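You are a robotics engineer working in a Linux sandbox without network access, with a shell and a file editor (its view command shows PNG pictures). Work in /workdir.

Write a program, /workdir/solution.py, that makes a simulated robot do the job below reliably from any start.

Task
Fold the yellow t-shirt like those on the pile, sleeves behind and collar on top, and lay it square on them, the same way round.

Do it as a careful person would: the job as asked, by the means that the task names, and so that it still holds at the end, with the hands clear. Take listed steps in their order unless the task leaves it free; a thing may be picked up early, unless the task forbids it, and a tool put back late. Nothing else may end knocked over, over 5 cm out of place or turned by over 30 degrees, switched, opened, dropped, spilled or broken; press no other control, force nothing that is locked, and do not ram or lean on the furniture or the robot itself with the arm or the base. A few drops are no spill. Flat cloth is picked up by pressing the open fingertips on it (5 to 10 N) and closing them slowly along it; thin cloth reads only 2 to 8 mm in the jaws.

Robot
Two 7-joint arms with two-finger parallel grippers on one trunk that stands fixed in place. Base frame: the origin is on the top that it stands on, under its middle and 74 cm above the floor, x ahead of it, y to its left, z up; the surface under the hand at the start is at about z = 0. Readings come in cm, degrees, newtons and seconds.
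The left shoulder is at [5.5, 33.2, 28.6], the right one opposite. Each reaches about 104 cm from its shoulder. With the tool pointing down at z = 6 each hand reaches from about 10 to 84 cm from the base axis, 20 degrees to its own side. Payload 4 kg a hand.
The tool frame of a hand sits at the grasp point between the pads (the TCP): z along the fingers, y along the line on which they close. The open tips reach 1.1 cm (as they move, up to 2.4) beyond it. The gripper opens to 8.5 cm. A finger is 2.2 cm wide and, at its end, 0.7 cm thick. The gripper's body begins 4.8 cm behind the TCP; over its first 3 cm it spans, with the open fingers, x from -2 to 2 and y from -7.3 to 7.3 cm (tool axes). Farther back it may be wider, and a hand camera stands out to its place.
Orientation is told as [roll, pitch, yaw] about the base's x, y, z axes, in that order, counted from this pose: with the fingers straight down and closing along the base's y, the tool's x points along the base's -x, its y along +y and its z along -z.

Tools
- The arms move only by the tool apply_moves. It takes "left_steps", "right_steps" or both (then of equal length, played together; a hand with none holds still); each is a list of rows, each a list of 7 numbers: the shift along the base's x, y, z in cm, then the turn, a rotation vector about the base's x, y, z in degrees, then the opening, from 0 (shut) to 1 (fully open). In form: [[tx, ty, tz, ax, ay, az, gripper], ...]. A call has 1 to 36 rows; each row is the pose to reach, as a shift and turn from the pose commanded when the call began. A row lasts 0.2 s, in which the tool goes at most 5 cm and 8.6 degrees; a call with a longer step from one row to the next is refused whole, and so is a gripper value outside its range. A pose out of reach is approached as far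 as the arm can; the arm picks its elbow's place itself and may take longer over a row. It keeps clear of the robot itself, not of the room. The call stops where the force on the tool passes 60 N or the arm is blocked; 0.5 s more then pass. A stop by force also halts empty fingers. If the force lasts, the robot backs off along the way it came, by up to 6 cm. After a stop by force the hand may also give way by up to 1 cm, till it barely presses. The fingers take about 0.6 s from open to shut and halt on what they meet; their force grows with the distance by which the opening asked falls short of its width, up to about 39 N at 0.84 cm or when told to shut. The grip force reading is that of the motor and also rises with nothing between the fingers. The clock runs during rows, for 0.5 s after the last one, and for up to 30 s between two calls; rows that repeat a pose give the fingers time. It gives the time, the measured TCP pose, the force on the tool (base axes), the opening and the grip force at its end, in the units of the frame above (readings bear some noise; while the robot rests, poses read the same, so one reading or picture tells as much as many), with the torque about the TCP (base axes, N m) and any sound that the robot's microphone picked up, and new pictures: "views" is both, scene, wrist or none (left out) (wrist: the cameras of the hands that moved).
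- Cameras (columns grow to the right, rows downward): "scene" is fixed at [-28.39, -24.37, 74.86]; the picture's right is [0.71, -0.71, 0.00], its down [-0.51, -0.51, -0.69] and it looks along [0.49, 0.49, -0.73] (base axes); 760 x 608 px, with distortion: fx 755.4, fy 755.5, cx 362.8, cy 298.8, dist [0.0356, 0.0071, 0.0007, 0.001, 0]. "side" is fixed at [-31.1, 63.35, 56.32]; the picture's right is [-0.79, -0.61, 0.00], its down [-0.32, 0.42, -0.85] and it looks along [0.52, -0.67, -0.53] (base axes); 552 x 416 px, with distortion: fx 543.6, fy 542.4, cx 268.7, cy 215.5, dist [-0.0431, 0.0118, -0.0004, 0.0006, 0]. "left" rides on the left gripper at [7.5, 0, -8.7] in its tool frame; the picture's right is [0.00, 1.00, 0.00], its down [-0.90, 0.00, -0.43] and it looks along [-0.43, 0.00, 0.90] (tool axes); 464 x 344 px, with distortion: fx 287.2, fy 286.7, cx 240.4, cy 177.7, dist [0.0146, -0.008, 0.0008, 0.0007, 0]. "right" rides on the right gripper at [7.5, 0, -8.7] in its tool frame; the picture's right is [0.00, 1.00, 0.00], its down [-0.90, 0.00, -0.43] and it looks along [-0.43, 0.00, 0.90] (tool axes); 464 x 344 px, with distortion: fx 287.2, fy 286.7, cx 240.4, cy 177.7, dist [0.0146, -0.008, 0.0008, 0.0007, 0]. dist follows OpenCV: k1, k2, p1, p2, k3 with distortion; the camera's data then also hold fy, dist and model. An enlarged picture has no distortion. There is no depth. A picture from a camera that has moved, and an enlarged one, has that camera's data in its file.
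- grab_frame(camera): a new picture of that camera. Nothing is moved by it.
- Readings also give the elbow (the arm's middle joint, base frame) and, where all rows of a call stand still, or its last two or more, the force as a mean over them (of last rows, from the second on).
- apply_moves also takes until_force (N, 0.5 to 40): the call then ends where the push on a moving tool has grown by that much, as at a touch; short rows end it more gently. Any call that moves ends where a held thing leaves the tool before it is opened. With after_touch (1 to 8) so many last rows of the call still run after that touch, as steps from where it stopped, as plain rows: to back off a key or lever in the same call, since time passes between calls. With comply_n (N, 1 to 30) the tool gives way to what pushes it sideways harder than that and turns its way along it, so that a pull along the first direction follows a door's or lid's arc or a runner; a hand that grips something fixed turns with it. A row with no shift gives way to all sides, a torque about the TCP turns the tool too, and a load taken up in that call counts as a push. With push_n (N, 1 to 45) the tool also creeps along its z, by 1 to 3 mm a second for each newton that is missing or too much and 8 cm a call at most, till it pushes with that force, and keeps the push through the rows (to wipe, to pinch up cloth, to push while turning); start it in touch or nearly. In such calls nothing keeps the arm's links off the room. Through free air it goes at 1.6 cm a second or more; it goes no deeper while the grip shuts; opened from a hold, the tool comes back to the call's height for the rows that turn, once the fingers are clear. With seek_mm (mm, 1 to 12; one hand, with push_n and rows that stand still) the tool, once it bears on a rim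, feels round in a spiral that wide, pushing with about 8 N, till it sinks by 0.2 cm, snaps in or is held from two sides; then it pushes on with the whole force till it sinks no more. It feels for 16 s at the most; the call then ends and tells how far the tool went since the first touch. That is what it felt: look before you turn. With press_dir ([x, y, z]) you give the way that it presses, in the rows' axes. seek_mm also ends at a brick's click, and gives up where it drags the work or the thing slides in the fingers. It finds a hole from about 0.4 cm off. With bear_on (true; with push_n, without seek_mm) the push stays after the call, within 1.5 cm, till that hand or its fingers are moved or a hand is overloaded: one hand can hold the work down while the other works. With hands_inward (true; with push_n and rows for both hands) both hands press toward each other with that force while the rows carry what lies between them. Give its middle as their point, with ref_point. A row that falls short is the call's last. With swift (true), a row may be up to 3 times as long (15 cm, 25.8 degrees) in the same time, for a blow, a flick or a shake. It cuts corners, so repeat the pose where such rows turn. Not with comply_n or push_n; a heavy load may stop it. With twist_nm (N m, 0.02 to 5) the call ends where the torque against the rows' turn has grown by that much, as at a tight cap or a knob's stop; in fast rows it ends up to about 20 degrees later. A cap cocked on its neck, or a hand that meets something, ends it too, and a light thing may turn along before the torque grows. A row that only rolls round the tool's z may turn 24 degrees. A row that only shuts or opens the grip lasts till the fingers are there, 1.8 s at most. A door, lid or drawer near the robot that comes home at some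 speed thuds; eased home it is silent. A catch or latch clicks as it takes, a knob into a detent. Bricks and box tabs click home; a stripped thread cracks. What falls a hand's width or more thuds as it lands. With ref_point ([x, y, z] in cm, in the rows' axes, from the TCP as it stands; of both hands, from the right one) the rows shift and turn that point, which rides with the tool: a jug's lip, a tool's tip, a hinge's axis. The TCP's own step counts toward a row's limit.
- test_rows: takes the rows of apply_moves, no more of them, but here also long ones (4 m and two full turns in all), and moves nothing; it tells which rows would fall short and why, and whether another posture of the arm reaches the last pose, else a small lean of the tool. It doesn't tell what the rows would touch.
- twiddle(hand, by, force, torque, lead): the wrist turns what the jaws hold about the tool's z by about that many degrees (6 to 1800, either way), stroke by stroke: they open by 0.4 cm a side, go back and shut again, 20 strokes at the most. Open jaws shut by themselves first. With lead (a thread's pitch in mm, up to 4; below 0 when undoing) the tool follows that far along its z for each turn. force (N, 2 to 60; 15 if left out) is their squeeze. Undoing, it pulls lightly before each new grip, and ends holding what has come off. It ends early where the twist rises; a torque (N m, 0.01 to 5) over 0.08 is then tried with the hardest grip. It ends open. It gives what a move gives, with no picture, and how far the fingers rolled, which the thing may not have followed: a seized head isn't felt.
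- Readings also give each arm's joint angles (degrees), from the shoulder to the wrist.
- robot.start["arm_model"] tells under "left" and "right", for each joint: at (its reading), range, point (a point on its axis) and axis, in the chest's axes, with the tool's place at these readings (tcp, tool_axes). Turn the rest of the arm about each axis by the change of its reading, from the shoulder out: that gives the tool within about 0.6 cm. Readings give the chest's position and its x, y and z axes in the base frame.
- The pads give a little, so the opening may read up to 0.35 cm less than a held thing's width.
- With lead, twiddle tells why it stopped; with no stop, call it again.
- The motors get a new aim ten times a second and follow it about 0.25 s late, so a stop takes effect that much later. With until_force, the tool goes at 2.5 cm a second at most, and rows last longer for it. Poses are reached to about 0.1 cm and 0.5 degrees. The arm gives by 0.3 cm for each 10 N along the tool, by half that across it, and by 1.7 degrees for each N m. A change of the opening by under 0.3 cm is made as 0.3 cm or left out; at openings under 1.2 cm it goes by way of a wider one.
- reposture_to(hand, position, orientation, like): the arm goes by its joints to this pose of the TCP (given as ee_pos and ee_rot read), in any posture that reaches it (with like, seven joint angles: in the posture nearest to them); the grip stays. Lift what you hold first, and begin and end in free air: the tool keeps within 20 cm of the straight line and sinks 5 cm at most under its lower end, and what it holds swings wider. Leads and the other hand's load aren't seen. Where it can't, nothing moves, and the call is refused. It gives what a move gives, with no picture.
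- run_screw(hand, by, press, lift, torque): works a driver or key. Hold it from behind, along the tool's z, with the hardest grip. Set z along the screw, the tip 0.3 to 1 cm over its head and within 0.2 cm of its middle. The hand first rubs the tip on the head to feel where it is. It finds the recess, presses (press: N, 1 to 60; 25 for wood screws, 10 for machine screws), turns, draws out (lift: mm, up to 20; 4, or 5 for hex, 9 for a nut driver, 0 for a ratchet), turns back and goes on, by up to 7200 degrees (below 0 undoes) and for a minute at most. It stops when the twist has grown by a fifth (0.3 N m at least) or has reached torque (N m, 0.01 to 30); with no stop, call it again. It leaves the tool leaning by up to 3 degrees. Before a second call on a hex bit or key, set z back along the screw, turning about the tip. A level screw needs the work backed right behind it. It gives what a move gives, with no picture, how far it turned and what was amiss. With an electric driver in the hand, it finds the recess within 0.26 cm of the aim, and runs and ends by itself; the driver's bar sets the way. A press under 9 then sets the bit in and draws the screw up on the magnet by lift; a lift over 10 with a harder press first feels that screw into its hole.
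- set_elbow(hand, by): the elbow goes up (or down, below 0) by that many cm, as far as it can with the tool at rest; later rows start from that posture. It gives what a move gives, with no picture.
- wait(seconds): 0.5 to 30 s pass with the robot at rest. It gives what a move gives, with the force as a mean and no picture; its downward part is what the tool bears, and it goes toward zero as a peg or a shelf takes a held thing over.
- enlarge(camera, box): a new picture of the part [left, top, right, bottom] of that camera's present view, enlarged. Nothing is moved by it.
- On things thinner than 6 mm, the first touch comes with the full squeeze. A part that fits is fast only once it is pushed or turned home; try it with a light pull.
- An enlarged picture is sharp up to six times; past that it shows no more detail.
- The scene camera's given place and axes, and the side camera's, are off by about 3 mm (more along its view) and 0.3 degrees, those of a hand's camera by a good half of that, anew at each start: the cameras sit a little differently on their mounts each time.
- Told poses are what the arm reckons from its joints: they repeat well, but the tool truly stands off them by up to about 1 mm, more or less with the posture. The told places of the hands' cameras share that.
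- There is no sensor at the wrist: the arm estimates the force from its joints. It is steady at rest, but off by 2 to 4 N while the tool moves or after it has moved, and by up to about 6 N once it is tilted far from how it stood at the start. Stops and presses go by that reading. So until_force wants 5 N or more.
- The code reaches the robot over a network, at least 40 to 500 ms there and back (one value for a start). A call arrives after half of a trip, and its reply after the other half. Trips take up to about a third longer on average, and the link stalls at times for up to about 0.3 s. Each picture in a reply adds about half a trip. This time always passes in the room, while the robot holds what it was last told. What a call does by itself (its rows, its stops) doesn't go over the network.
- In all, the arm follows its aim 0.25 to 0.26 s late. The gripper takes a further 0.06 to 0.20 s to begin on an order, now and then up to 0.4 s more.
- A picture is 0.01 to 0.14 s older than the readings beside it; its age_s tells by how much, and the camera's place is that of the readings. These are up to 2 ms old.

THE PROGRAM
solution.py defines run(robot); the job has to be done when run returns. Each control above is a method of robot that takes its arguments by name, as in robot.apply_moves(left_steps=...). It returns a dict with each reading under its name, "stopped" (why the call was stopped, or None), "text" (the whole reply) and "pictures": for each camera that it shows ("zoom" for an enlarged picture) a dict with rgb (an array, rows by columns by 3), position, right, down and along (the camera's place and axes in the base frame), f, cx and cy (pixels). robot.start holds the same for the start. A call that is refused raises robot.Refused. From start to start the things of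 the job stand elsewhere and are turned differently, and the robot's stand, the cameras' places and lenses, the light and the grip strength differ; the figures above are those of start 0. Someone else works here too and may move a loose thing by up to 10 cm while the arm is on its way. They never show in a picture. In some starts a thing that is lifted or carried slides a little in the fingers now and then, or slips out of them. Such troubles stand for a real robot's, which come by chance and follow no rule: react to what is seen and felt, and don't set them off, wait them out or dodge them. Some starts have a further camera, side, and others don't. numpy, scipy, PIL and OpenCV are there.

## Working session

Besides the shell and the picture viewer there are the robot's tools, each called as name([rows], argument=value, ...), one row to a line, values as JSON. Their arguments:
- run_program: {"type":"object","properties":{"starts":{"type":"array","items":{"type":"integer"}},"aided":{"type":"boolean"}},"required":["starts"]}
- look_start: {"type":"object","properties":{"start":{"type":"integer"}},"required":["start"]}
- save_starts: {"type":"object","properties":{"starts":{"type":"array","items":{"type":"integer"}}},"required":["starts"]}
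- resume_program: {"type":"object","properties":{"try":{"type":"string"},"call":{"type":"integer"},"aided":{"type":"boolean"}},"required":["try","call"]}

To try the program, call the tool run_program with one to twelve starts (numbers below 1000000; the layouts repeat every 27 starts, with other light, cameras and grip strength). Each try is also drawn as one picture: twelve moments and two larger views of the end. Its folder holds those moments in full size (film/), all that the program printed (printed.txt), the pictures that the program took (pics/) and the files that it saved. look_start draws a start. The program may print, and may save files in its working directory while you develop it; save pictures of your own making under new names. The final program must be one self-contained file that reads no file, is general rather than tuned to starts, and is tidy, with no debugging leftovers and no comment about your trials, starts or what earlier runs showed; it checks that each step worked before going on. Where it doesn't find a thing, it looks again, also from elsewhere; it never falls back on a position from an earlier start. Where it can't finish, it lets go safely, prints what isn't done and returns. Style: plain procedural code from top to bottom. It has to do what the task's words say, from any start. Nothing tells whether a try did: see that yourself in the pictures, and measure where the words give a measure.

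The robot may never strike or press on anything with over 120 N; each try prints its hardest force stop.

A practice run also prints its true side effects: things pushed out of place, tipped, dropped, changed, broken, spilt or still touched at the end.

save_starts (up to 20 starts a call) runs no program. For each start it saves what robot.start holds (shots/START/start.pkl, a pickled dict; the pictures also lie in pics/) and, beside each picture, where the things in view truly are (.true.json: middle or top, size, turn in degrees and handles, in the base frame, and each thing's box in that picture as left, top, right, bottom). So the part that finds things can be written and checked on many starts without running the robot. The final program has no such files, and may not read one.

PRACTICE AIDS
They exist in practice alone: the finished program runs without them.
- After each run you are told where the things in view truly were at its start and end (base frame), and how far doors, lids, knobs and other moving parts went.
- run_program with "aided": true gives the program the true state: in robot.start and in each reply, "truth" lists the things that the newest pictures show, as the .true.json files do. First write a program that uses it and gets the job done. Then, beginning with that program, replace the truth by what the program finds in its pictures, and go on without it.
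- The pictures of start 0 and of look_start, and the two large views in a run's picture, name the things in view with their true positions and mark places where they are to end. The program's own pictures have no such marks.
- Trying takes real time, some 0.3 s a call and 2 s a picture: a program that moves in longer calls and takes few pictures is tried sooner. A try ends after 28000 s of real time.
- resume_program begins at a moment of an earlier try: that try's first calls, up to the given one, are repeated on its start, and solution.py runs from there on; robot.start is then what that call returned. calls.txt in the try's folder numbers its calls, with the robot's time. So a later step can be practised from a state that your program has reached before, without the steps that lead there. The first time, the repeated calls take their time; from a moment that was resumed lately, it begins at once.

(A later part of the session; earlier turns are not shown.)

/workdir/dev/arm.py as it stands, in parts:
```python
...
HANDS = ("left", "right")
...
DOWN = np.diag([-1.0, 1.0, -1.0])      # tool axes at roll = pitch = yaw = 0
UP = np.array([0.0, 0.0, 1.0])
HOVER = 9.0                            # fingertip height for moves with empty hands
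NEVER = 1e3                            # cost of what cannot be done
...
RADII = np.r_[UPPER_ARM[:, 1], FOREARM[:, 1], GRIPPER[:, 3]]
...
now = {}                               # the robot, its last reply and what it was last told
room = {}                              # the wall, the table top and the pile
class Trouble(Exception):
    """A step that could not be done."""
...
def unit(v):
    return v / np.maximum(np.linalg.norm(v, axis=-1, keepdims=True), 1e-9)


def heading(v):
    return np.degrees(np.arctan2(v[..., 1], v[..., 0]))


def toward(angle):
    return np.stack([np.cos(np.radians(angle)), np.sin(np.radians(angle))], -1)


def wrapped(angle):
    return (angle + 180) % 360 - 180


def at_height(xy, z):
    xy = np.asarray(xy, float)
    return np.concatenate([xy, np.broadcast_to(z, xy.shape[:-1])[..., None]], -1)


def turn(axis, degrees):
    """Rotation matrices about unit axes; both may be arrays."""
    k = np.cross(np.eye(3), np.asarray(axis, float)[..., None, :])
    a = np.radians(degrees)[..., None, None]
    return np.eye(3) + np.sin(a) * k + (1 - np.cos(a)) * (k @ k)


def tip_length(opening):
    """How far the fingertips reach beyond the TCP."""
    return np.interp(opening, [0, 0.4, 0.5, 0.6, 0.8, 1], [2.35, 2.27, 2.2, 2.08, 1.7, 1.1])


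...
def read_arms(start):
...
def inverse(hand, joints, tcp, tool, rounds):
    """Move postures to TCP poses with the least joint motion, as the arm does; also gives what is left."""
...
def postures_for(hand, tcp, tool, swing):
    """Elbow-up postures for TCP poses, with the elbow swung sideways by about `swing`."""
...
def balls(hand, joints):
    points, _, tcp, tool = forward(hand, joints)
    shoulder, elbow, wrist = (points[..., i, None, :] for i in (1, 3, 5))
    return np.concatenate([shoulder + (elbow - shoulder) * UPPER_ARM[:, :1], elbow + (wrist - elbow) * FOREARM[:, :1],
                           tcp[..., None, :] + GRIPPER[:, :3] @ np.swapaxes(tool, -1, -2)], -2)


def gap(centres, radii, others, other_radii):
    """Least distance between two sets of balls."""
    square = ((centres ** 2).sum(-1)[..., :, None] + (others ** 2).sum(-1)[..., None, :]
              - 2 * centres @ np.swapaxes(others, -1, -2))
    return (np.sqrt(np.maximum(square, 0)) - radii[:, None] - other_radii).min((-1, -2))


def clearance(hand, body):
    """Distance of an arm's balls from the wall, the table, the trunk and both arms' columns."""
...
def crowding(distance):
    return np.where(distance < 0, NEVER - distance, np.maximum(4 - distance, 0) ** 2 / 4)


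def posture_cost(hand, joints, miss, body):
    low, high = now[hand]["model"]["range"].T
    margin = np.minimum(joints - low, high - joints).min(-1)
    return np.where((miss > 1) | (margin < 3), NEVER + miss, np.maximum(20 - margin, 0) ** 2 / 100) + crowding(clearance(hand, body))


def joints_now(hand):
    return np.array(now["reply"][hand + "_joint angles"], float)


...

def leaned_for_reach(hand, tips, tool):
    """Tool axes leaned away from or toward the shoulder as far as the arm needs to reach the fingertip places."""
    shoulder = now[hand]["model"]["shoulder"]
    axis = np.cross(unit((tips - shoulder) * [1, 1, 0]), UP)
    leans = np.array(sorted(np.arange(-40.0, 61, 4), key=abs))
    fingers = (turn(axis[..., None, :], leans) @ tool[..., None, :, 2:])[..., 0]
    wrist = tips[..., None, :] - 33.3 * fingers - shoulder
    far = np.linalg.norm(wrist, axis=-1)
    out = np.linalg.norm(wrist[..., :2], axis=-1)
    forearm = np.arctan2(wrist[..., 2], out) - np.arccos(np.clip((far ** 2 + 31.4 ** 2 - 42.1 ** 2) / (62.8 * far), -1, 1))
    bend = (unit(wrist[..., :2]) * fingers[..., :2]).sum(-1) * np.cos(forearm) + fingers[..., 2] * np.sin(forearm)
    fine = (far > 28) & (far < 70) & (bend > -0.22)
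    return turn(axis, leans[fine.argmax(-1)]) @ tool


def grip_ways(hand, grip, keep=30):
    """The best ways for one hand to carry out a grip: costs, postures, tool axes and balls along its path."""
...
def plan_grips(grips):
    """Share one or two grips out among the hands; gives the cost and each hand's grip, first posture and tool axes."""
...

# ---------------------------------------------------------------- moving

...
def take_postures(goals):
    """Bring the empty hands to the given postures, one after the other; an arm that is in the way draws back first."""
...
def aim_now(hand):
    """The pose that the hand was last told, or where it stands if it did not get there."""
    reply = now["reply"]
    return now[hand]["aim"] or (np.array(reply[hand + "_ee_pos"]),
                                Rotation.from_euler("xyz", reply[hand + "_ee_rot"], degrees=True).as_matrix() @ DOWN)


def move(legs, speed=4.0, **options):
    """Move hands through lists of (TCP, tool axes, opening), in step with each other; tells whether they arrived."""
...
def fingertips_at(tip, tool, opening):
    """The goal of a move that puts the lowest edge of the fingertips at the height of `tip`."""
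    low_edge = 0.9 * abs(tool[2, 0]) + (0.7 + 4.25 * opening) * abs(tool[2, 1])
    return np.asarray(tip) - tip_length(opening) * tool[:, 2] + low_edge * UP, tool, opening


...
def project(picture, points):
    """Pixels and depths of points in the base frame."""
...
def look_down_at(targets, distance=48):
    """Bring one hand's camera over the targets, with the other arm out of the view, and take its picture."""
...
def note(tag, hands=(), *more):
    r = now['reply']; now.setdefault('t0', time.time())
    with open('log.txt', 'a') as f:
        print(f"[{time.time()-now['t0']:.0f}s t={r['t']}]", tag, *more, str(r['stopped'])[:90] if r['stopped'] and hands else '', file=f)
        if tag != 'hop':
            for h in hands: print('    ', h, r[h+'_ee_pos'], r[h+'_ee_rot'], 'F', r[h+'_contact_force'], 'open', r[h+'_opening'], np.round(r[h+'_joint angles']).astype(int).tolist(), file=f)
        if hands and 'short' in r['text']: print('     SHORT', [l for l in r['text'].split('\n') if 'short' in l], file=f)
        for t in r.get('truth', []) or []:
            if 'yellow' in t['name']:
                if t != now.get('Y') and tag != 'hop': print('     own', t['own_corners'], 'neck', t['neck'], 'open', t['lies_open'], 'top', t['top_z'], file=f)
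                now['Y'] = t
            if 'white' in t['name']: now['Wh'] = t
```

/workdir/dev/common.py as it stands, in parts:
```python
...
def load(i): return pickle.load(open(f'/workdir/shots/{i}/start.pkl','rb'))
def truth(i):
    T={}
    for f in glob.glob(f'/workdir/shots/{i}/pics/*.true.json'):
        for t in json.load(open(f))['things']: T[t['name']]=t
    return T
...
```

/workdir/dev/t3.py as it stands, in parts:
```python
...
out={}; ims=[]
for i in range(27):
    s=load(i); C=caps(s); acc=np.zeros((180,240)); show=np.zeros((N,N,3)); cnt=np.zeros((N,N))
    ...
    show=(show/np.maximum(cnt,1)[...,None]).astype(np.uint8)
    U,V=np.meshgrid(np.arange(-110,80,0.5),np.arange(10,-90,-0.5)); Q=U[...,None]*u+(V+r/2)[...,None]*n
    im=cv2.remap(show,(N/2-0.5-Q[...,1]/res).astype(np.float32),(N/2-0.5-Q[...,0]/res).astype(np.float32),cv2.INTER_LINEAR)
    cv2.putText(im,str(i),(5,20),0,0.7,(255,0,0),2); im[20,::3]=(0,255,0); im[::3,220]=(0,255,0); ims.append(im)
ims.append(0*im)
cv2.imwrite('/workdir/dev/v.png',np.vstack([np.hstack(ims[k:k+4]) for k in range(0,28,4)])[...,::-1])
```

```bash
cd /workdir; cat > dev/t6.py <<'E'
import sys,time,os,pickle; sys.path.insert(0,'/workdir/dev'); os.chdir('/tmp')
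from arm import *; import common
class Fake:
    def __init__(s,i): s.start=common.load(i)
ST={'A':(0,45,44,37,(24.2,-2.7,-53)),'B':(2,45,44,65,(41.9,-21.6,-34)),'C':(5,0,59,39.5,(29.8,-20.4,-63)),'D':(18,180,50,39,(-21,28,90))}
def arc(p,q,hgt,z0=0.1,z1=1,n=4):
    t=np.linspace(0,np.pi,n+1); return at_height(np.array(p)+(np.array(q)-p)*((1-np.cos(t))/2)[:,None],z0+(z1-z0)*t/np.pi+hgt*np.sin(t))
def actions(c,al):
    a=toward(al); b=toward(al+90); P=lambda s,t: c+(s-19.25)*a+t*b
    L=lambda pts: np.array([(*P(s,t),z) for s,t,z in pts])
    A={}
    A['lay']=[dict(path=L([(14,m*12,0.1),(8,m*16,20),(3,m*22,32),(15,m*22,15),(28,m*22,1.5)]),closing=al,fussy=0) for m in(1,-1)]
    A['hem']=[dict(path=L([(2,m*13,0.1),(10,m*13,19),(30,m*13,27),(10,m*13,19),(0,m*13,1)]),closing=al,fussy=1) for m in(1,-1)]
    for m in (1,-1): A['side%d'%m]=[dict(path=arc(P(1.5,m*14),P(1.5,m*4.5),4),closing=al+90),dict(path=arc(P(26,m*20.5),P(26,-m*2),10),closing=al+90)]
    A['half']=[dict(path=arc(P(1.5,m*6.5),P(36,m*6.5),15),closing=al) for m in(1,-1)]
    return A
def fits(c,al,st):
    i,wh,D,e,pile=st; a=toward(al); b=toward(al+90); n=toward(wh); u=toward(wh-90)
    s,t=np.meshgrid(np.linspace(-1,38,9),np.linspace(-15,15,7)); pts=np.r_[np.c_[s.ravel(),t.ravel()],[(28,22),(28,-22),(22,18),(22,-18)]]
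    Q=c+(pts[:,:1]-19.25)*a+pts[:,1:]*b; U=Q@u-e; V=Q@n-D
    ok=(V<-3)&(U<-1)&(((V>-70)&(U>-89))|((V>-52)&(U>-160)))
    for x,y,r in((0,0,7.5),(6,33,7),(6,-33,7)): ok&=np.hypot(Q[:,0]-x,Q[:,1]-y)>r
    d=Q-pile[:2]; ok&=(np.abs(d@toward(pile[2]))>11)|(np.abs(d@toward(pile[2]+90))>12)
    return ok.all()
for k in sys.argv[1]:
    st=ST[k]; rb=Fake(st[0]); now['robot']=rb; now['reply']=rb.start; read_arms(rb.start); room['wall']=(toward(st[1]),st[2])
    C=[(np.array([x,y],float),al) for x in range(-60,61,3) for y in range(-60,61,3) for al in range(0,360,15) if max(np.hypot(x-6,y-33),np.hypot(x-6,y+33))<76 and fits(np.array([x,y]),al,st)]
    print(k,len(C),flush=True); res=[]
    rng=np.random.default_rng(0); t0=time.time()
    for j in rng.permutation(len(C)):
        c,al=C[j]; A=actions(c,al); r={}
        for name in('half','lay','hem','side1','side-1'):
            r[name]=round(float(plan_grips(A[name])[0]),1)
            if sum(v>900 for v in r.values())>=2: break
        res.append((sum(r.values())+1000*(5-len(r)),c,al,r))
        if time.time()-t0>240: break
    res.sort(key=lambda r:r[0]); print(len(res),'tested',sum(r[0]<900 for r in res),'feasible')
    for r in res[:12]: print(round(r[0],1),*r[1:])
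E
export OMP_NUM_THREADS=1; (python dev/t6.py AC > /tmp/ac.txt &) ; python dev/t6.py BD > /tmp/bd.txt; sleep 15; cat /tmp/ac.txt /tmp/bd.txt
```

```text
A 164
164 tested 28 feasible
26.6 [-27.  24.] 60 {'half': 8.3, 'lay': 5.1, 'hem': 6.0, 'side1': 2.9, 'side-1': 4.3}
26.8 [-24.  24.] 0 {'half': 6.4, 'lay': 3.9, 'hem': 4.0, 'side1': 9.2, 'side-1': 3.3}
27.2 [-24.  21.] 135 {'half': 8.0, 'lay': 4.7, 'hem': 5.6, 'side1': 4.3, 'side-1': 4.6}
29.3 [-27.  24.] 45 {'half': 11.0, 'lay': 5.1, 'hem': 5.2, 'side1': 5.0, 'side-1': 3.0}
29.5 [-24.  18.] 45 {'half': 8.3, 'lay': 7.7, 'hem': 3.5, 'side1': 2.3, 'side-1': 7.7}
29.6 [-24.  21.] 60 {'half': 11.8, 'lay': 5.8, 'hem': 5.1, 'side1': 2.4, 'side-1': 4.5}
30.0 [-21.  24.] 120 {'half': 6.4, 'lay': 7.6, 'hem': 5.9, 'side1': 3.9, 'side-1': 6.2}
30.1 [-27.  21.] 45 {'half': 13.6, 'lay': 4.6, 'hem': 3.0, 'side1': 4.5, 'side-1': 4.4}
30.6 [-24.  24.] 345 {'half': 11.4, 'lay': 2.3, 'hem': 2.9, 'side1': 9.4, 'side-1': 4.6}
31.9 [-24.  24.] 60 {'half': 10.5, 'lay': 6.9, 'hem': 6.7, 'side1': 3.1, 'side-1': 4.7}
32.2 [-21.  21.] 120 {'half': 8.8, 'lay': 5.5, 'hem': 6.3, 'side1': 4.3, 'side-1': 7.3}
32.4 [-24.  36.] 105 {'half': 14.2, 'lay': 5.5, 'hem': 4.9, 'side1': 2.7, 'side-1': 5.1}
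C 147
B 2
2 tested 0 feasible
1042.1 [24.  6.] 300 {'half': 7.8, 'lay': 1011.1, 'hem': 7.7, 'side1': 11.9, 'side-1': 3.6}
6022.9 [-18.  39.] 240 {'half': 1012.4, 'lay': 2010.5}
D 184
184 tested 3 feasible
39.5 [-21. -21.] 240 {'half': 8.8, 'lay': 9.9, 'hem': 6.7, 'side1': 7.4, 'side-1': 6.7}
41.9 [-21. -24.] 240 {'half': 9.1, 'lay': 13.5, 'hem': 6.3, 'side1': 6.2, 'side-1': 6.8}
52.5 [-21. -21.] 225 {'half': 15.4, 'lay': 10.7, 'hem': 8.1, 'side1': 5.5, 'side-1': 12.8}
1031.4 [-21. -27.] 255 {'half': 8.0, 'lay': 1005.8, 'hem': 5.3, 'side1': 7.7, 'side-1': 4.6}
1031.8 [-21. -30.] 240 {'half': 6.5, 'lay': 1008.0, 'hem': 6.2, 'side1': 5.1, 'side-1': 6.0}
1032.5 [-21. -30.] 345 {'half': 1008.0, 'lay': 6.0, 'hem': 5.9, 'side1': 4.0, 'side-1': 8.6}
1032.7 [-21. -27.] 240 {'half': 7.6, 'lay': 1008.7, 'hem': 5.4, 'side1': 4.8, 'side-1': 6.2}
1035.1 [-18. -39.] 270 {'half': 10.2, 'lay': 1009.9, 'hem': 7.0, 'side1': 4.7, 'side-1': 3.3}
1035.4 [-21. -24.] 0 {'half': 1006.8, 'lay': 7.7, 'hem': 6.3, 'side1': 6.5, 'side-1': 8.1}
1036.7 [-24. -27.] 0 {'half': 1007.1, 'lay': 7.0, 'hem': 7.2, 'side1': 5.2, 'side-1': 10.2}
1036.7 [-24.  -6.] 270 {'half': 7.4, 'lay': 1009.5, 'hem': 7.9, 'side1': 7.2, 'side-1': 4.7}
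1037.5 [-18. -36.] 270 {'half': 9.5, 'lay': 1009.9, 'hem': 7.1, 'side1': 7.2, 'side-1': 3.8}
```

```bash
cd /workdir; cat /tmp/ac.txt | tail -14; sed -e 's/for i in range(27):/for i in (2,4,6,9,11,12,13,15,20,26,18,22):/' -e 's/^ims.append(0\*im)//' -e 's/for k in range(0,28,4)/for k in range(0,12,4)/' -e 's/np.arange(-110,80,0.5),np.arange(10,-90,-0.5)/np.arange(-60,80,0.3),np.arange(6,-80,-0.3)/' -e 's/im\[::3,220\]/im[::3,200]/' dev/t3.py > /tmp/t3b.py; python /tmp/t3b.py
```

```text
164 tested 28 feasible
26.6 [-27.  24.] 60 {'half': 8.3, 'lay': 5.1, 'hem': 6.0, 'side1': 2.9, 'side-1': 4.3}
26.8 [-24.  24.] 0 {'half': 6.4, 'lay': 3.9, 'hem': 4.0, 'side1': 9.2, 'side-1': 3.3}
27.2 [-24.  21.] 135 {'half': 8.0, 'lay': 4.7, 'hem': 5.6, 'side1': 4.3, 'side-1': 4.6}
29.3 [-27.  24.] 45 {'half': 11.0, 'lay': 5.1, 'hem': 5.2, 'side1': 5.0, 'side-1': 3.0}
29.5 [-24.  18.] 45 {'half': 8.3, 'lay': 7.7, 'hem': 3.5, 'side1': 2.3, 'side-1': 7.7}
29.6 [-24.  21.] 60 {'half': 11.8, 'lay': 5.8, 'hem': 5.1, 'side1': 2.4, 'side-1': 4.5}
30.0 [-21.  24.] 120 {'half': 6.4, 'lay': 7.6, 'hem': 5.9, 'side1': 3.9, 'side-1': 6.2}
30.1 [-27.  21.] 45 {'half': 13.6, 'lay': 4.6, 'hem': 3.0, 'side1': 4.5, 'side-1': 4.4}
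30.6 [-24.  24.] 345 {'half': 11.4, 'lay': 2.3, 'hem': 2.9, 'side1': 9.4, 'side-1': 4.6}
31.9 [-24.  24.] 60 {'half': 10.5, 'lay': 6.9, 'hem': 6.7, 'side1': 3.1, 'side-1': 4.7}
32.2 [-21.  21.] 120 {'half': 8.8, 'lay': 5.5, 'hem': 6.3, 'side1': 4.3, 'side-1': 7.3}
32.4 [-24.  36.] 105 {'half': 14.2, 'lay': 5.5, 'hem': 4.9, 'side1': 2.7, 'side-1': 5.1}
C 147
2 46 44.0 63 26
4 46 43.0 44 23
6 46 43.5 67 22
9 44 44.0 64 20
11 46 42.5 74 27
12 44 44.5 58 25
13 46 42.5 35 19
15 44 43.5 53 24
20 46 43.0 61 24
26 46 43.5 73 26
18 0 24.0 23 21
22 350 38.5 45 41
```

View /workdir/dev/v.png

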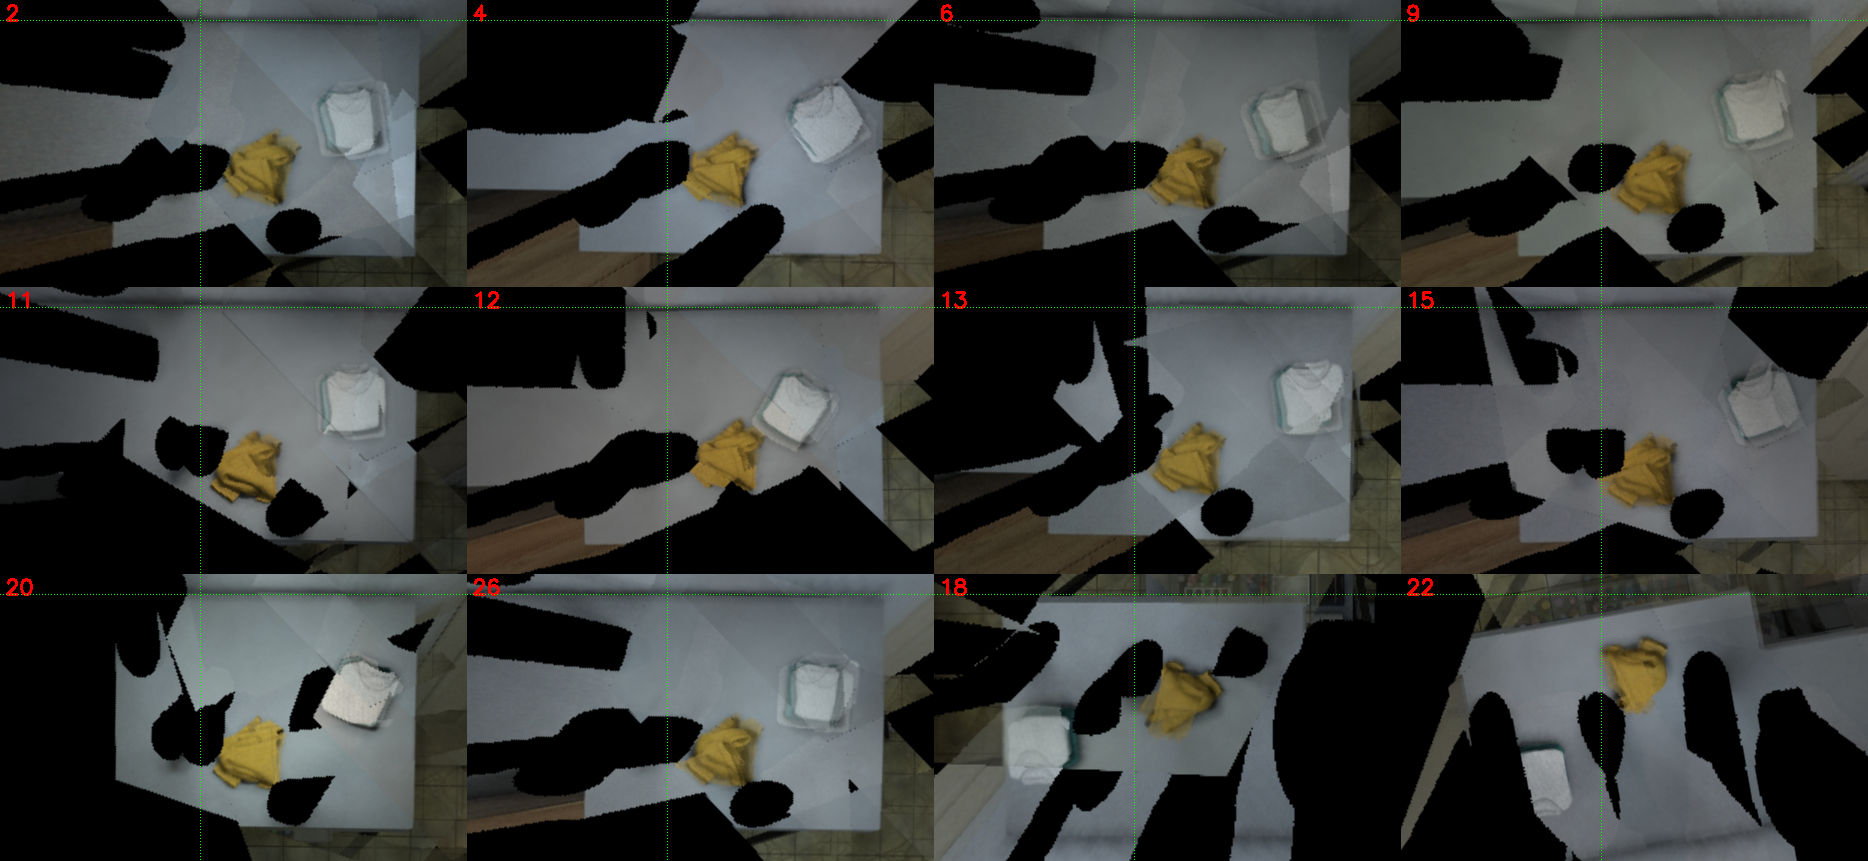

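```bash
cd /workdir; sleep 45; tail -14 /tmp/ac.txt
```

```text
C 147
147 tested 45 feasible
16.6 [30. 15.] 90 {'half': 2.6, 'lay': 2.9, 'hem': 0.4, 'side1': 8.1, 'side-1': 2.6}
16.8 [30. 24.] 165 {'half': 4.0, 'lay': 2.7, 'hem': 2.9, 'side1': 2.0, 'side-1': 5.2}
16.9 [30. 12.] 165 {'half': 4.5, 'lay': 3.5, 'hem': 2.6, 'side1': 1.2, 'side-1': 5.1}
17.3 [30. 15.] 165 {'half': 3.6, 'lay': 3.4, 'hem': 2.9, 'side1': 1.6, 'side-1': 5.8}
17.3 [27. 15.] 150 {'half': 3.0, 'lay': 6.4, 'hem': 2.0, 'side1': 2.6, 'side-1': 3.3}
17.4 [30. 21.] 165 {'half': 3.5, 'lay': 3.2, 'hem': 3.4, 'side1': 2.1, 'side-1': 5.2}
17.6 [30. 18.] 165 {'half': 3.6, 'lay': 3.4, 'hem': 3.5, 'side1': 1.9, 'side-1': 5.2}
18.5 [33. 15.] 90 {'half': 1.7, 'lay': 6.2, 'hem': 0.4, 'side1': 4.9, 'side-1': 5.3}
18.8 [30. 15.] 195 {'half': 8.7, 'lay': 3.5, 'hem': 1.7, 'side1': 1.7, 'side-1': 3.2}
19.2 [27. 15.] 120 {'half': 5.2, 'lay': 6.1, 'hem': 0.8, 'side1': 5.5, 'side-1': 1.6}
19.3 [27. 18.] 150 {'half': 3.6, 'lay': 7.2, 'hem': 2.1, 'side1': 2.9, 'side-1': 3.5}
19.3 [33. 18.] 180 {'half': 6.4, 'lay': 2.0, 'hem': 4.3, 'side1': 2.2, 'side-1': 4.4}
```

```bash
cd /workdir; cat > dev/acts.py <<'E'
import os
from arm import *
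def arc(p,q,hgt,z0=0.1,z1=1,n=6):
    t=np.linspace(0,np.pi,n+1); return at_height(np.array(p)+(np.array(q)-p)*((1-np.cos(t))/2)[:,None],z0+(z1-z0)*t/np.pi+hgt*np.sin(t))
def setup(robot):
    now['robot']=robot; now['reply']=robot.start; read_arms(robot.start); note('start')
    return int(os.getcwd().split('start')[-1].split('_')[0])
def carry(tag,grips,opening=0.4,speed=3.5,pics=None):
    cost,plan=plan_grips(grips); note('=== '+tag,[],round(cost,1),{h:(np.round(p['path'][0],1).tolist(),np.round(p['tools'][0][:,2],2).tolist(),round(heading(p['tools'][0][:,1])-p['closing'])%180) for h,p in plan.items()})
    if cost>=NEVER: raise Trouble('infeasible '+tag)
    take_postures({h:p['joints'][0] for h,p in plan.items()})
    move({h:[fingertips_at(p['path'][0]+z*UP,p['tools'][0],opening) for z in (3,1.2,0)] for h,p in plan.items()},speed=2.5)
    move({h:[(aim_now(h)[0]+0.08*UP,aim_now(h)[1],0)] for h in plan},views='wrist' if pics else 'none')
    move({h:[fingertips_at(t,R,0) for t,R in zip(p['path'][1:],p['tools'][1:])] for h,p in plan.items()},speed=speed,views=pics or 'none')
    release(plan)
def release(hands):
    move({h:[(*aim_now(h),0.35),(aim_now(h)[0]+2*UP,aim_now(h)[1],0.35),(aim_now(h)[0]+(HOVER+3.5-min(aim_now(h)[0][2],6))*UP,aim_now(h)[1],1)] for h in hands},speed=3)
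def slide(p,q):
    cost,plan=plan_grips([dict(path=np.array([(*p,1.5),(*q,1.5)]),closing=heading(np.subtract(q,p))+90,fussy=0.5)]); (h,g),=plan.items()
    take_postures({h:g['joints'][0]})
    move({h:[fingertips_at((*p,5),g['tools'][0],0.6)]})
    move({h:[fingertips_at((*p,0),g['tools'][0],0.6)]},speed=1,until_force=5)
    t,R=aim_now(h); e=t+np.r_[np.subtract(q,p),0]
    move({h:[(e,R,0.6),(e+8*UP,R,0.6)]},speed=3)
def frame():
    c=np.array(now['Y']['own_corners'])[:,:2]; N=np.array(now['Y']['neck'][:2]); Hm=(c[0]+c[1])/2
    a=unit(N-Hm); b=np.array([-a[1],a[0]])
    return c,N,Hm,a,b
def look(o,a,s0=-2,s1=40,w=24,dist=50):
    b=np.array([-a[1],a[0]])
    return look_down_at(at_height([o+s*a+t*b for s in np.linspace(s0,s1,4) for t in np.linspace(-w,w,4)],0),dist)
def yellow_points(pic,z=0.8):
    f=cv2.GaussianBlur(pic['rgb'],(0,0),0.8).astype(float); m=(f[...,2]<0.25*(f[...,0]+f[...,1]))&(f[...,0]>1.05*f[...,1])&(f[...,0]>40)
    g=np.arange(-80,80,0.25); X,Y=np.meshgrid(g,g,indexing='ij'); uv=project(pic,np.stack([X,Y,0*X+z],-1))[0].astype(np.float32)
    o=cv2.remap(m.astype(np.uint8),uv[...,0],uv[...,1],cv2.INTER_NEAREST); L,n=ndimage.label(o); o=L==np.bincount(L.ravel())[1:].argmax()+1
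    return np.c_[X[o],Y[o]]
def stage1(c,al):
    a=toward(al); b=toward(al+90); P=lambda s,t,z: (*(c+(s-19.25)*a+t*b),z)
    slide((16,15),(36,13))
    k=np.array(now['Y']['own_corners'])[:,:2]
    G=[dict(path=np.array([(*p,0.1),P(11,m*14,20),P(4,m*22,33),P(3,m*22,27),P(14,m*22,13),P(28,m*22,1.6)]),closing=cl,fussy=2) for p,m,cl in((k[2]+[0,-0.3],1,0),(k[3]+[-1.5,0.3],-1,-30))]
    carry('lay',G); look(c-19.25*a,a)
def hem_turn(th,r,single=False,drag=3):
    c,N,Hm,a,b=frame(); F=((c[2]+c[3])/2-Hm)@a; G=[]
    for p in ([Hm] if single else [k+1.6*unit(Hm-k) for k in c[:2]]):
        p=p+0.9*a; r0=F-0.9; f=p+r0*a
        up=[(*(f-a*np.cos(np.radians(t))*(r0+(r-r0)*t/th)),np.sin(np.radians(t))*(r0*0.9+(r-r0*0.9)*t/th)) for t in np.linspace(0,th,5)[1:]]
        dn=[(*(np.array(u[:2])-a*1.5),u[2]*0.92) for u in up[-2::-1]]
        G.append(dict(path=np.array([(*p,0.1)]+up+dn+[(*(p-a*drag),1.2)]),closing=heading(a)))
    carry('hem',G,opening=0.35); look(Hm,a)
def side(o,a,m,width,single=False,hk=0.8):
    c=frame()[0]; b=m*np.array([-a[1],a[0]]); hem=c[:2][np.argmax(c[:2]@b)]; tip=c[2:][np.argmax(c[2:]@b)]; G=[]
    for p in (tip-0.9*unit(tip-o-33*a)-1.0*a,hem+1.5*a-0.7*b):
        rho=(p-o)@b-width/2
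        G.append(dict(path=arc(p,p-b*(2*rho-0.3),hk*rho+0.3,z1=1.2),closing=heading(b)))
    for g in ([[G[0]],[G[1]]] if single else [G]): carry('side',g,opening=0.35)
def half(o,a,kind,L=38.5):
    b=np.array([-a[1],a[0]])
    if kind=='H1': G=[dict(path=arc(o+1.0*a+t*b,o+(L-3.0)*a+t*b,14,z1=2),closing=heading(a)) for t in(-6.3,6.3)]
    if kind=='H2': G=[dict(path=arc(o+(L-2.5)*a+t*b,o+1.5*a+t*b,14,z1=2),closing=heading(a)) for t in(-6.3,6.3)]
    if kind=='H3': G=[dict(path=arc(o+1.0*a,o+(L-3.0)*a,14,z1=2),closing=heading(a),fussy=9)]
    if kind=='H4': G=[dict(path=arc(o+1.7*a,o+(L-3.7)*a,14,z1=2),closing=heading(b),fussy=9)]
    carry('half',G,opening=0.95 if kind=='H4' else 0.4)
def transfer(pts,d,flip,two=False,pile=None):
    """d: from the fold edge toward the collar edge"""
    b=np.array([-d[1],d[0]]); t=pts@b; t0=(np.percentile(t,2)+np.percentile(t,98))/2; s0=np.percentile((pts@d)[np.abs(t-t0)<5],0.5)
    pc=np.array(now['Wh']['centre'][:2]); pa=toward(now['Wh']['yaw']+90); G=[]
    e=-pa if flip else pa; spin=wrapped(heading(e)-heading(d)); eb=np.array([-e[1],e[0]])
    for k in ((-6.3,6.3) if two else (0,)):
        p=(s0+1.0)*d+(t0+k)*b; Q=lambda s,z:(*(pc+s*pa+k*eb),z)
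        path=[(*p,0.35),(*(p+5*d),11),(*(p+15*d),20),(*(p+16*d),27)]; top=np.array(Q(12,27))
        path+=[np.array(path[-1])+(top-path[-1])*f for f in (0.25,0.5,0.75,1)]+[Q(11,22),Q(6,20),Q(0,16),Q(-5,11),Q(-8.7,5.2)]
        G.append(dict(path=np.array(path),closing=heading(d),fussy=9,spin=spin*np.array([0,0,0,0,.25,.5,.75,1,1,1,1,1,1])))
    carry('transfer',G,opening=0.5,pics='both'); look(pc,pa,-13,13,13,36)
E
cat > solution.py <<'E'
import sys; sys.path.insert(0,'/workdir/dev')
from acts import *
V=[(90,26,0,0,17,'H1'),(105,25,0,0,17,'H3'),(90,29,0,0,17,'H4'),(120,23,0,0,17,'H2'),(75,28,0,1,17,'H1'),(100,27,1,1,17,'H4'),
   (105,28,0,0,16,'H1'),(90,23,0,0,16,'H3'),(115,26,0,0,18,'H1'),(90,32,0,1,16,'H4'),(100,25,1,0,16,'H1'),(100,26,0,0,16,'H2')]
def run(robot):
    th,r,s1,s2,w,kind=V[setup(robot)//27%12]; room['wall']=(np.array([1.,0]),59)
    stage1(np.array([31.,18]),170); hem_turn(th,r,s1)
    c,N,o,a,b=frame(); L=(N-o)@a
    side(o,a,1,w,s2); side(o,a,-1,w,s2); look(o,a,w=15,dist=42)
    half(o,a,kind); pts=yellow_points(look(o,a,w=15,dist=42),1.2)
    transfer(pts,-a if kind=='H2' else a,kind!='H2')
E
cat > dev/fake.py <<'E'
# kinematic stand-in for the robot, to catch bugs before a run
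import sys,os,copy; sys.path.insert(0,'/workdir/dev')
import numpy as np, common, kin
from scipy.spatial.transform import Rotation as Rot
class Fake:
    class Refused(Exception): pass
    def __init__(s,i):
        s.start=common.load(i); s.start['truth']=list(common.truth(i).values()); s.r=dict(s.start); s.q={h:np.array(s.r[h+'_joint angles']) for h in('left','right')}
    def rep(s,dt):
        s.r=dict(s.r); s.r['t']=round(s.r['t']+dt,1)
        for h,q in s.q.items():
            p,R,_,_=kin.fk(h,q); s.r[h+'_ee_pos']=np.round(p,2).tolist(); s.r[h+'_ee_rot']=np.round(Rot.from_matrix(R@kin.R0).as_euler('xyz',degrees=True),1).tolist(); s.r[h+'_joint angles']=np.round(q,1).tolist()
        return s.r
    def reposture_to(s,hand,position,orientation,like):
        s.q[hand]=np.array(like); return s.rep(2)
    def apply_moves(s,**k):
        for h in s.q:
            if h+'_steps' in k:
                rows=np.array(k[h+'_steps']); assert len(rows)<=36; d=np.diff(np.r_[np.zeros((1,7)),rows],axis=0); assert np.linalg.norm(d[:,:3],axis=1).max()<=5
                p,R,_,_=kin.fk(h,s.q[h])
                for r in rows: s.q[h],e=kin.ik(h,s.q[h],p+r[:3],Rot.from_rotvec(r[3:6],degrees=True).as_matrix()@R)
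        return s.rep(0.5+0.2*len(rows))
    def grab_frame(s,camera): return s.r
E
mkdir -p /tmp/f_start5 && cd /tmp/f_start5 && rm -f log.txt && python - <<'E'
import sys; sys.path.insert(0,'/workdir/dev')
from fake import *; from acts import *
import acts
rb=Fake(5); setup(rb); room['wall']=(np.array([1.,0]),59)
def setY(c,n): 
    for t in rb.r['truth']:
        if 'yellow' in t['name']: t['own_corners']=[[*p,0] for p in c]; t['neck']=[*n,0]
c=np.array([31.,18]); a=toward(170); b=toward(260); P=lambda s,t:c+(s-19.25)*a+t*b
setY([[26.6-4, 12.4], [30.2, 6.5], [38.4, 4.8], [29.7, 24.4]],[43,10]); note('x')
stage1(c,170)
setY([P(2,14),P(2,-14),P(28,22),P(28,-22)],P(20,0)); hem_turn(120,23); hem_turn(100,27,1)
setY([P(0,14.6),P(0,-14.6),P(28,22),P(28,-22)],P(38,0)); o=P(0,0)
side(o,a,1,17); side(o,a,-1,17); side(o,a,1,17,1); look(o,a,w=15,dist=42)
for k in('H1','H2','H3','H4'): half(o,a,k)
pts=np.array([P(s,t) for s in range(19,38) for t in range(-9,10)]); transfer(pts,a,True); pts=np.array([P(s,t) for s in range(0,19) for t in range(-9,10)]); transfer(pts,-a,False)
E
grep -E "===|look|False" log.txt | cut -c1-220; grep -c hop log.txt
```

```text
[0s t=7.1] === lay 1001.3 {'right': ([38.4, 4.5, 0.1], [0.0, 0.0, -1.0], 0), 'left': ([28.2, 24.7, 0.1], [0.0, 0.0, -1.0], 30)} 
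1Traceback (most recent call last):
  File "<stdin>", line 10, in <module>
  File "/workdir/dev/acts.py", line 42, in stage1
    carry('lay',G); look(c-19.25*a,a)
    ~~~~~^^^^^^^^^
  File "/workdir/dev/acts.py", line 10, in carry
    if cost>=NEVER: raise Trouble('infeasible '+tag)
                    ^^^^^^^^^^^^^^^^^^^^^^^^^^^^^^^^
arm.Trouble: infeasible lay
```

```bash
cd /tmp/f_start5 && python - <<'E'
import sys; sys.path.insert(0,'/workdir/dev')
from fake import *; from acts import *
rb=Fake(5); setup(rb); room['wall']=(np.array([1.,0]),59)
c=np.array([31.,18]); a=toward(170); b=toward(260); P=lambda s,t,z:(*(c+(s-19.25)*a+t*b),z)
G=[dict(path=np.array([(*p,0.1),P(11,m*14,20),P(4,m*22,33),P(3,m*22,27),P(14,m*22,13),P(28,m*22,1.6)]),closing=cl,fussy=2) for p,m,cl in(((38.4,4.5),1,0),((28.2,24.7),-1,-30))]
for h,g in zip(('right','left'),G):
    w=grip_ways(h,g); print(w[0][:5]); print(np.round(w[1][0])); print(clearance(h,w[3][0]).round(1)); print(g['path'].round(1))
E
```

```text
[0.35726298 0.72393325 0.73037233 0.7570612  0.78110258]
[[ 49.  37.   0.  92.  -0.  51.  41.]
 [ 49.  46.   0.  96.  -0.  38.  41.]
 [ 49.  26.   0.  88.  -0.  65.  41.]
 [ 38.  19.   2.  75.  -1.  86.  54.]
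 [ 37.  21.   2.  83.  -1.  76.  55.]
 [ 47.  22.  -1. 111.   0.  47.  43.]
 [ 67.  32.  -1. 127.   2.  21.  21.]]
[12.4  5.2 14.1  8.6  7.6 18.1  4.8]
[[38.4  4.5  0.1]
 [36.7  2.8 20. ]
 [42.2 -6.3 33. ]
 [43.2 -6.5 27. ]
 [32.3 -4.6 13. ]
 [18.6 -2.1  1.6]]
[1001.0199908  1001.10792016 1001.19125981 1001.49241624 1001.53126083]
[[  19.   12.   -1.  139.    0.   29. -111.]
 [  20.   31.   -0.  145.    1.    4. -111.]
 [   2.   12.   -2.  110.    1.   58.  -95.]
 [  -5.   17.    1.   77.   -0.   86.  -84.]
 [  -5.   20.    1.   84.   -0.   76.  -85.]
 [  -9.   17.    1.  118.   -1.   44.  -80.]
 [ -20.   31.    3.  136.   -3.   25.  -65.]]
[10.1  5.2  9.3  1.  -0.  10.8  6. ]
[[28.2 24.7  0.1]
 [41.6 30.4 20. ]
 [49.8 37.  33. ]
 [50.8 36.8 27. ]
 [40.  38.8 13. ]
 [26.2 41.2  1.6]]
```

```bash
cd /workdir; python - <<'E'
s=open('dev/arm.py').read()
a=s.index('def leaned_for_reach'); b=s.index('# ---------------------------------------------------------------- moving')
new='''def leaning(lean, yaw):
    """Tool axes with the fingers slanted toward the vector `lean`, by its length in degrees."""
    return turn(unit(np.cross(at_height(lean, 0), UP)), np.linalg.norm(lean, axis=-1)) @ turn(UP, yaw) @ DOWN


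def grip_ways(hand, grip, partner):
    """Ways for one hand to carry out a grip, leaning as it needs to: costs, postures, tool axes and balls along its path."""
    spin = np.broadcast_to(grip.get("spin", 0), len(grip["path"]))
    skew, swing = (a.reshape(-1, 1) for a in np.meshgrid(np.arange(0.0, 360, 30), [0, -50, 50]))
    yaw = grip["closing"] - 90 + skew
    cost = grip.get("fussy", 2) * np.sin(np.radians(skew)) ** 2 + (swing / 80) ** 2
    changes = np.r_[[(0, 0)], 12 * toward(np.arange(0, 360, 60)), 24 * toward(np.arange(30, 360, 60))]
    trail = []
    for k, tip in enumerate(grip["path"]):
        if k == 0:
            lean = toward(yaw) * np.array([0, -10, 10, -20, 20, -30, 30])[:, None]
        else:
            lean = lean + changes
            cost = cost + (changes ** 2).sum(1) / 2000
        tool = leaning(lean, yaw + spin[k])
        tcp = tip - tip_length(0) * tool[..., 2]
        joints, miss = postures_for(hand, tcp, tool, swing) if k == 0 else inverse(hand, joints, tcp, tool, 4)
        body = balls(hand, joints)
        cost = cost + posture_cost(hand, joints, miss, body) / 2 + (lean ** 2).sum(-1) / (2500 if k else 500)
        guess = 0
        if partner is not None:
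            beside = partner["path"][k] + np.array([8, 16, 24, 32])[:, None] * UP
            guess = np.maximum(6 - gap(body, RADII, beside, 4.5), 0) ** 2 / 12
        alive = np.flatnonzero(cost.min(1) < cost.min() + 15)
        pick = alive[:, None], (cost + guess)[alive].argmin(1)[:, None]
        cost, lean, joints, yaw = cost[pick], lean[pick], joints[pick], yaw[alive]
        trail = [[part[alive] for part in step] for step in trail] + [[joints, tool[pick], body[pick]]]
        if cost.min() > NEVER / 2:
            return None
    joints, tools, bodies = (np.concatenate(part, 1) for part in zip(*trail))
    above, miss = inverse(hand, joints[:, 0], at_height(grip["path"][0][:2], HOVER) - tip_length(0) * tools[:, 0, :, 2], tools[:, 0], 4)
    body = balls(hand, above)
    cost = cost[:, 0] + posture_cost(hand, above, miss, body) / 2 + np.abs(above - joints_now(hand)).max(1) / 300
    return cost, above, tools, np.concatenate([body[:, None], bodies], 1)


def plan_grips(grips):
    """Share one or two grips out among the hands; gives the cost and each hand's grip, first posture and tool axes."""
    best = (NEVER, None)
    for order in (HANDS, HANDS[::-1]):
        ways = []
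        for hand, grip, partner in zip(order, grips, grips[::-1] if len(grips) == 2 else [None]):
            ways.append(grip_ways(hand, grip, partner))
            if ways[-1] is None or ways[-1][0].min() > best[0]:
                break
        else:
            cost = ways[0][0]
            if len(grips) == 2:
                apart = gap(ways[0][3][:, None], RADII, ways[1][3][None], RADII).min(-1)
                cost = cost[:, None] + ways[1][0] + crowding(apart)
            pick = np.unravel_index(cost.argmin(), cost.shape)
            if cost[pick] < min(best[0], NEVER / 2):
                best = (cost[pick], {hand: dict(grip, joints=way[1][i], tools=way[2][i])
                                     for hand, grip, way, i in zip(order, grips, ways, pick)})
    return best


'''
open('dev/arm.py','w').write(s[:a]+new+s[b:])
s=open('dev/acts.py').read().replace("['joints'][0]","['joints']").replace("for h,p in plan.items()})\n    if cost>=NEVER","for h,p in (plan or {}).items()})\n    if cost>=NEVER")
open('dev/acts.py','w').write(s)
E
cat > /tmp/tf.py <<'E'
import sys,time; sys.path.insert(0,'/workdir/dev')
from fake import *; from acts import *
rb=Fake(5); setup(rb); room['wall']=(np.array([1.,0]),59)
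def setY(c,n): 
    for t in rb.r['truth']:
        if 'yellow' in t['name']: t['own_corners']=[[*p,0] for p in c]; t['neck']=[*n,0]
c=np.array([31.,18]); a=toward(170); b=toward(260); P=lambda s,t:c+(s-19.25)*a+t*b
setY([[26.6-4, 12.4], [30.2, 6.5], [38.4, 4.8], [29.7, 24.4]],[43,10]); note('x')
stage1(c,170)
setY([P(2,14),P(2,-14),P(28,22),P(28,-22)],P(20,0)); hem_turn(120,23); hem_turn(100,27,1)
setY([P(0,14.6),P(0,-14.6),P(28,22),P(28,-22)],P(38,0)); o=P(0,0)
side(o,a,1,17); side(o,a,-1,17); side(o,a,1,17,1); look(o,a,w=15,dist=42)
for k in('H1','H2','H3','H4'): half(o,a,k)
pts=np.array([P(s,t) for s in range(19,38) for t in range(-9,10)]); transfer(pts,a,True); pts=np.array([P(s,t) for s in range(0,19) for t in range(-9,10)]); transfer(pts,-a,False)
E
cd /tmp/f_start5 && rm -f log.txt && python /tmp/tf.py; grep -E "===|look|False" log.txt | cut -c1-220; grep -c hop log.txt
```

```text
[0s t=7.1] === lay 4.0 {'right': ([38.4, 4.5, 0.1], [0.0, 0.0, -1.0], 0), 'left': ([28.2, 24.7, 0.1], [-0.3, -0.17, -0.94], 150)} 
[1s t=22.5] look right 3.7 
[1s t=22.5] === hem 7.9 {'right': ([44.9, 2.9, 0.1], [0.0, 0.0, -1.0], 0), 'left': ([49.3, 27.4, 0.1], [0.17, -0.03, -0.98], 90)} 
[1s t=42.9] look right 4.2 
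[1s t=42.9] === hem 0.7 {'left': ([47.1, 15.2, 0.1], [0.0, 0.0, -1.0], 0)} 
[1s t=58.9] look right 3.3 
[2s t=58.9] === side 1.9 {'left': ([19.5, -1.4, 0.1], [0.0, 0.0, -1.0], 0), 'right': ([46.1, 1.2, 0.1], [0.0, 0.0, -1.0], 0)} 
[2s t=73.5] === side 7.5 {'left': ([26.8, 40.2, 0.1], [-0.17, 0.03, -0.98], 0), 'right': ([50.9, 28.6, 0.1], [0.16, 0.06, -0.98], 30)} 
[2s t=84.1] === side 0.6 {'right': ([19.5, -1.4, 0.1], [-0.17, 0.03, -0.98], 0)} 
[2s t=94.7] === side 0.2 {'right': ([46.1, 1.2, 0.1], [0.0, 0.0, -1.0], 0)} 
[2s t=106.1] look right 1.1 
[3s t=106.1] === half 6.2 {'left': ([50.1, 21.0, 0.1], [0.06, -0.16, -0.98], 30), 'right': ([47.9, 8.6, 0.1], [0.03, 0.17, -0.98], 0)} 
[3s t=117.9] === half 10.6 {'left': ([15.6, 27.1, 0.1], [-0.49, 0.09, -0.87], 90), 'right': ([13.4, 14.7, 0.1], [-0.06, 0.16, -0.98], 30)} 
[3s t=129.5] === half 1.8 {'right': ([49.0, 14.8, 0.1], [0.0, 0.0, -1.0], 0)} 
[3s t=143.1] === half 1.3 {'right': ([48.3, 15.0, 0.1], [0.0, 0.0, -1.0], 0)} 
[4s t=152.5] === transfer 1.2 {'left': ([30.3, 18.1, 0.4], [0.03, 0.17, -0.98], 0)} 
[4s t=172.8] look left 0.3 
[4s t=172.8] === transfer 1.3 {'left': ([33.2, 17.6, 0.4], [0.0, 0.0, -1.0], 0)} 
[4s t=187.8] look left 0.3 
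37
```

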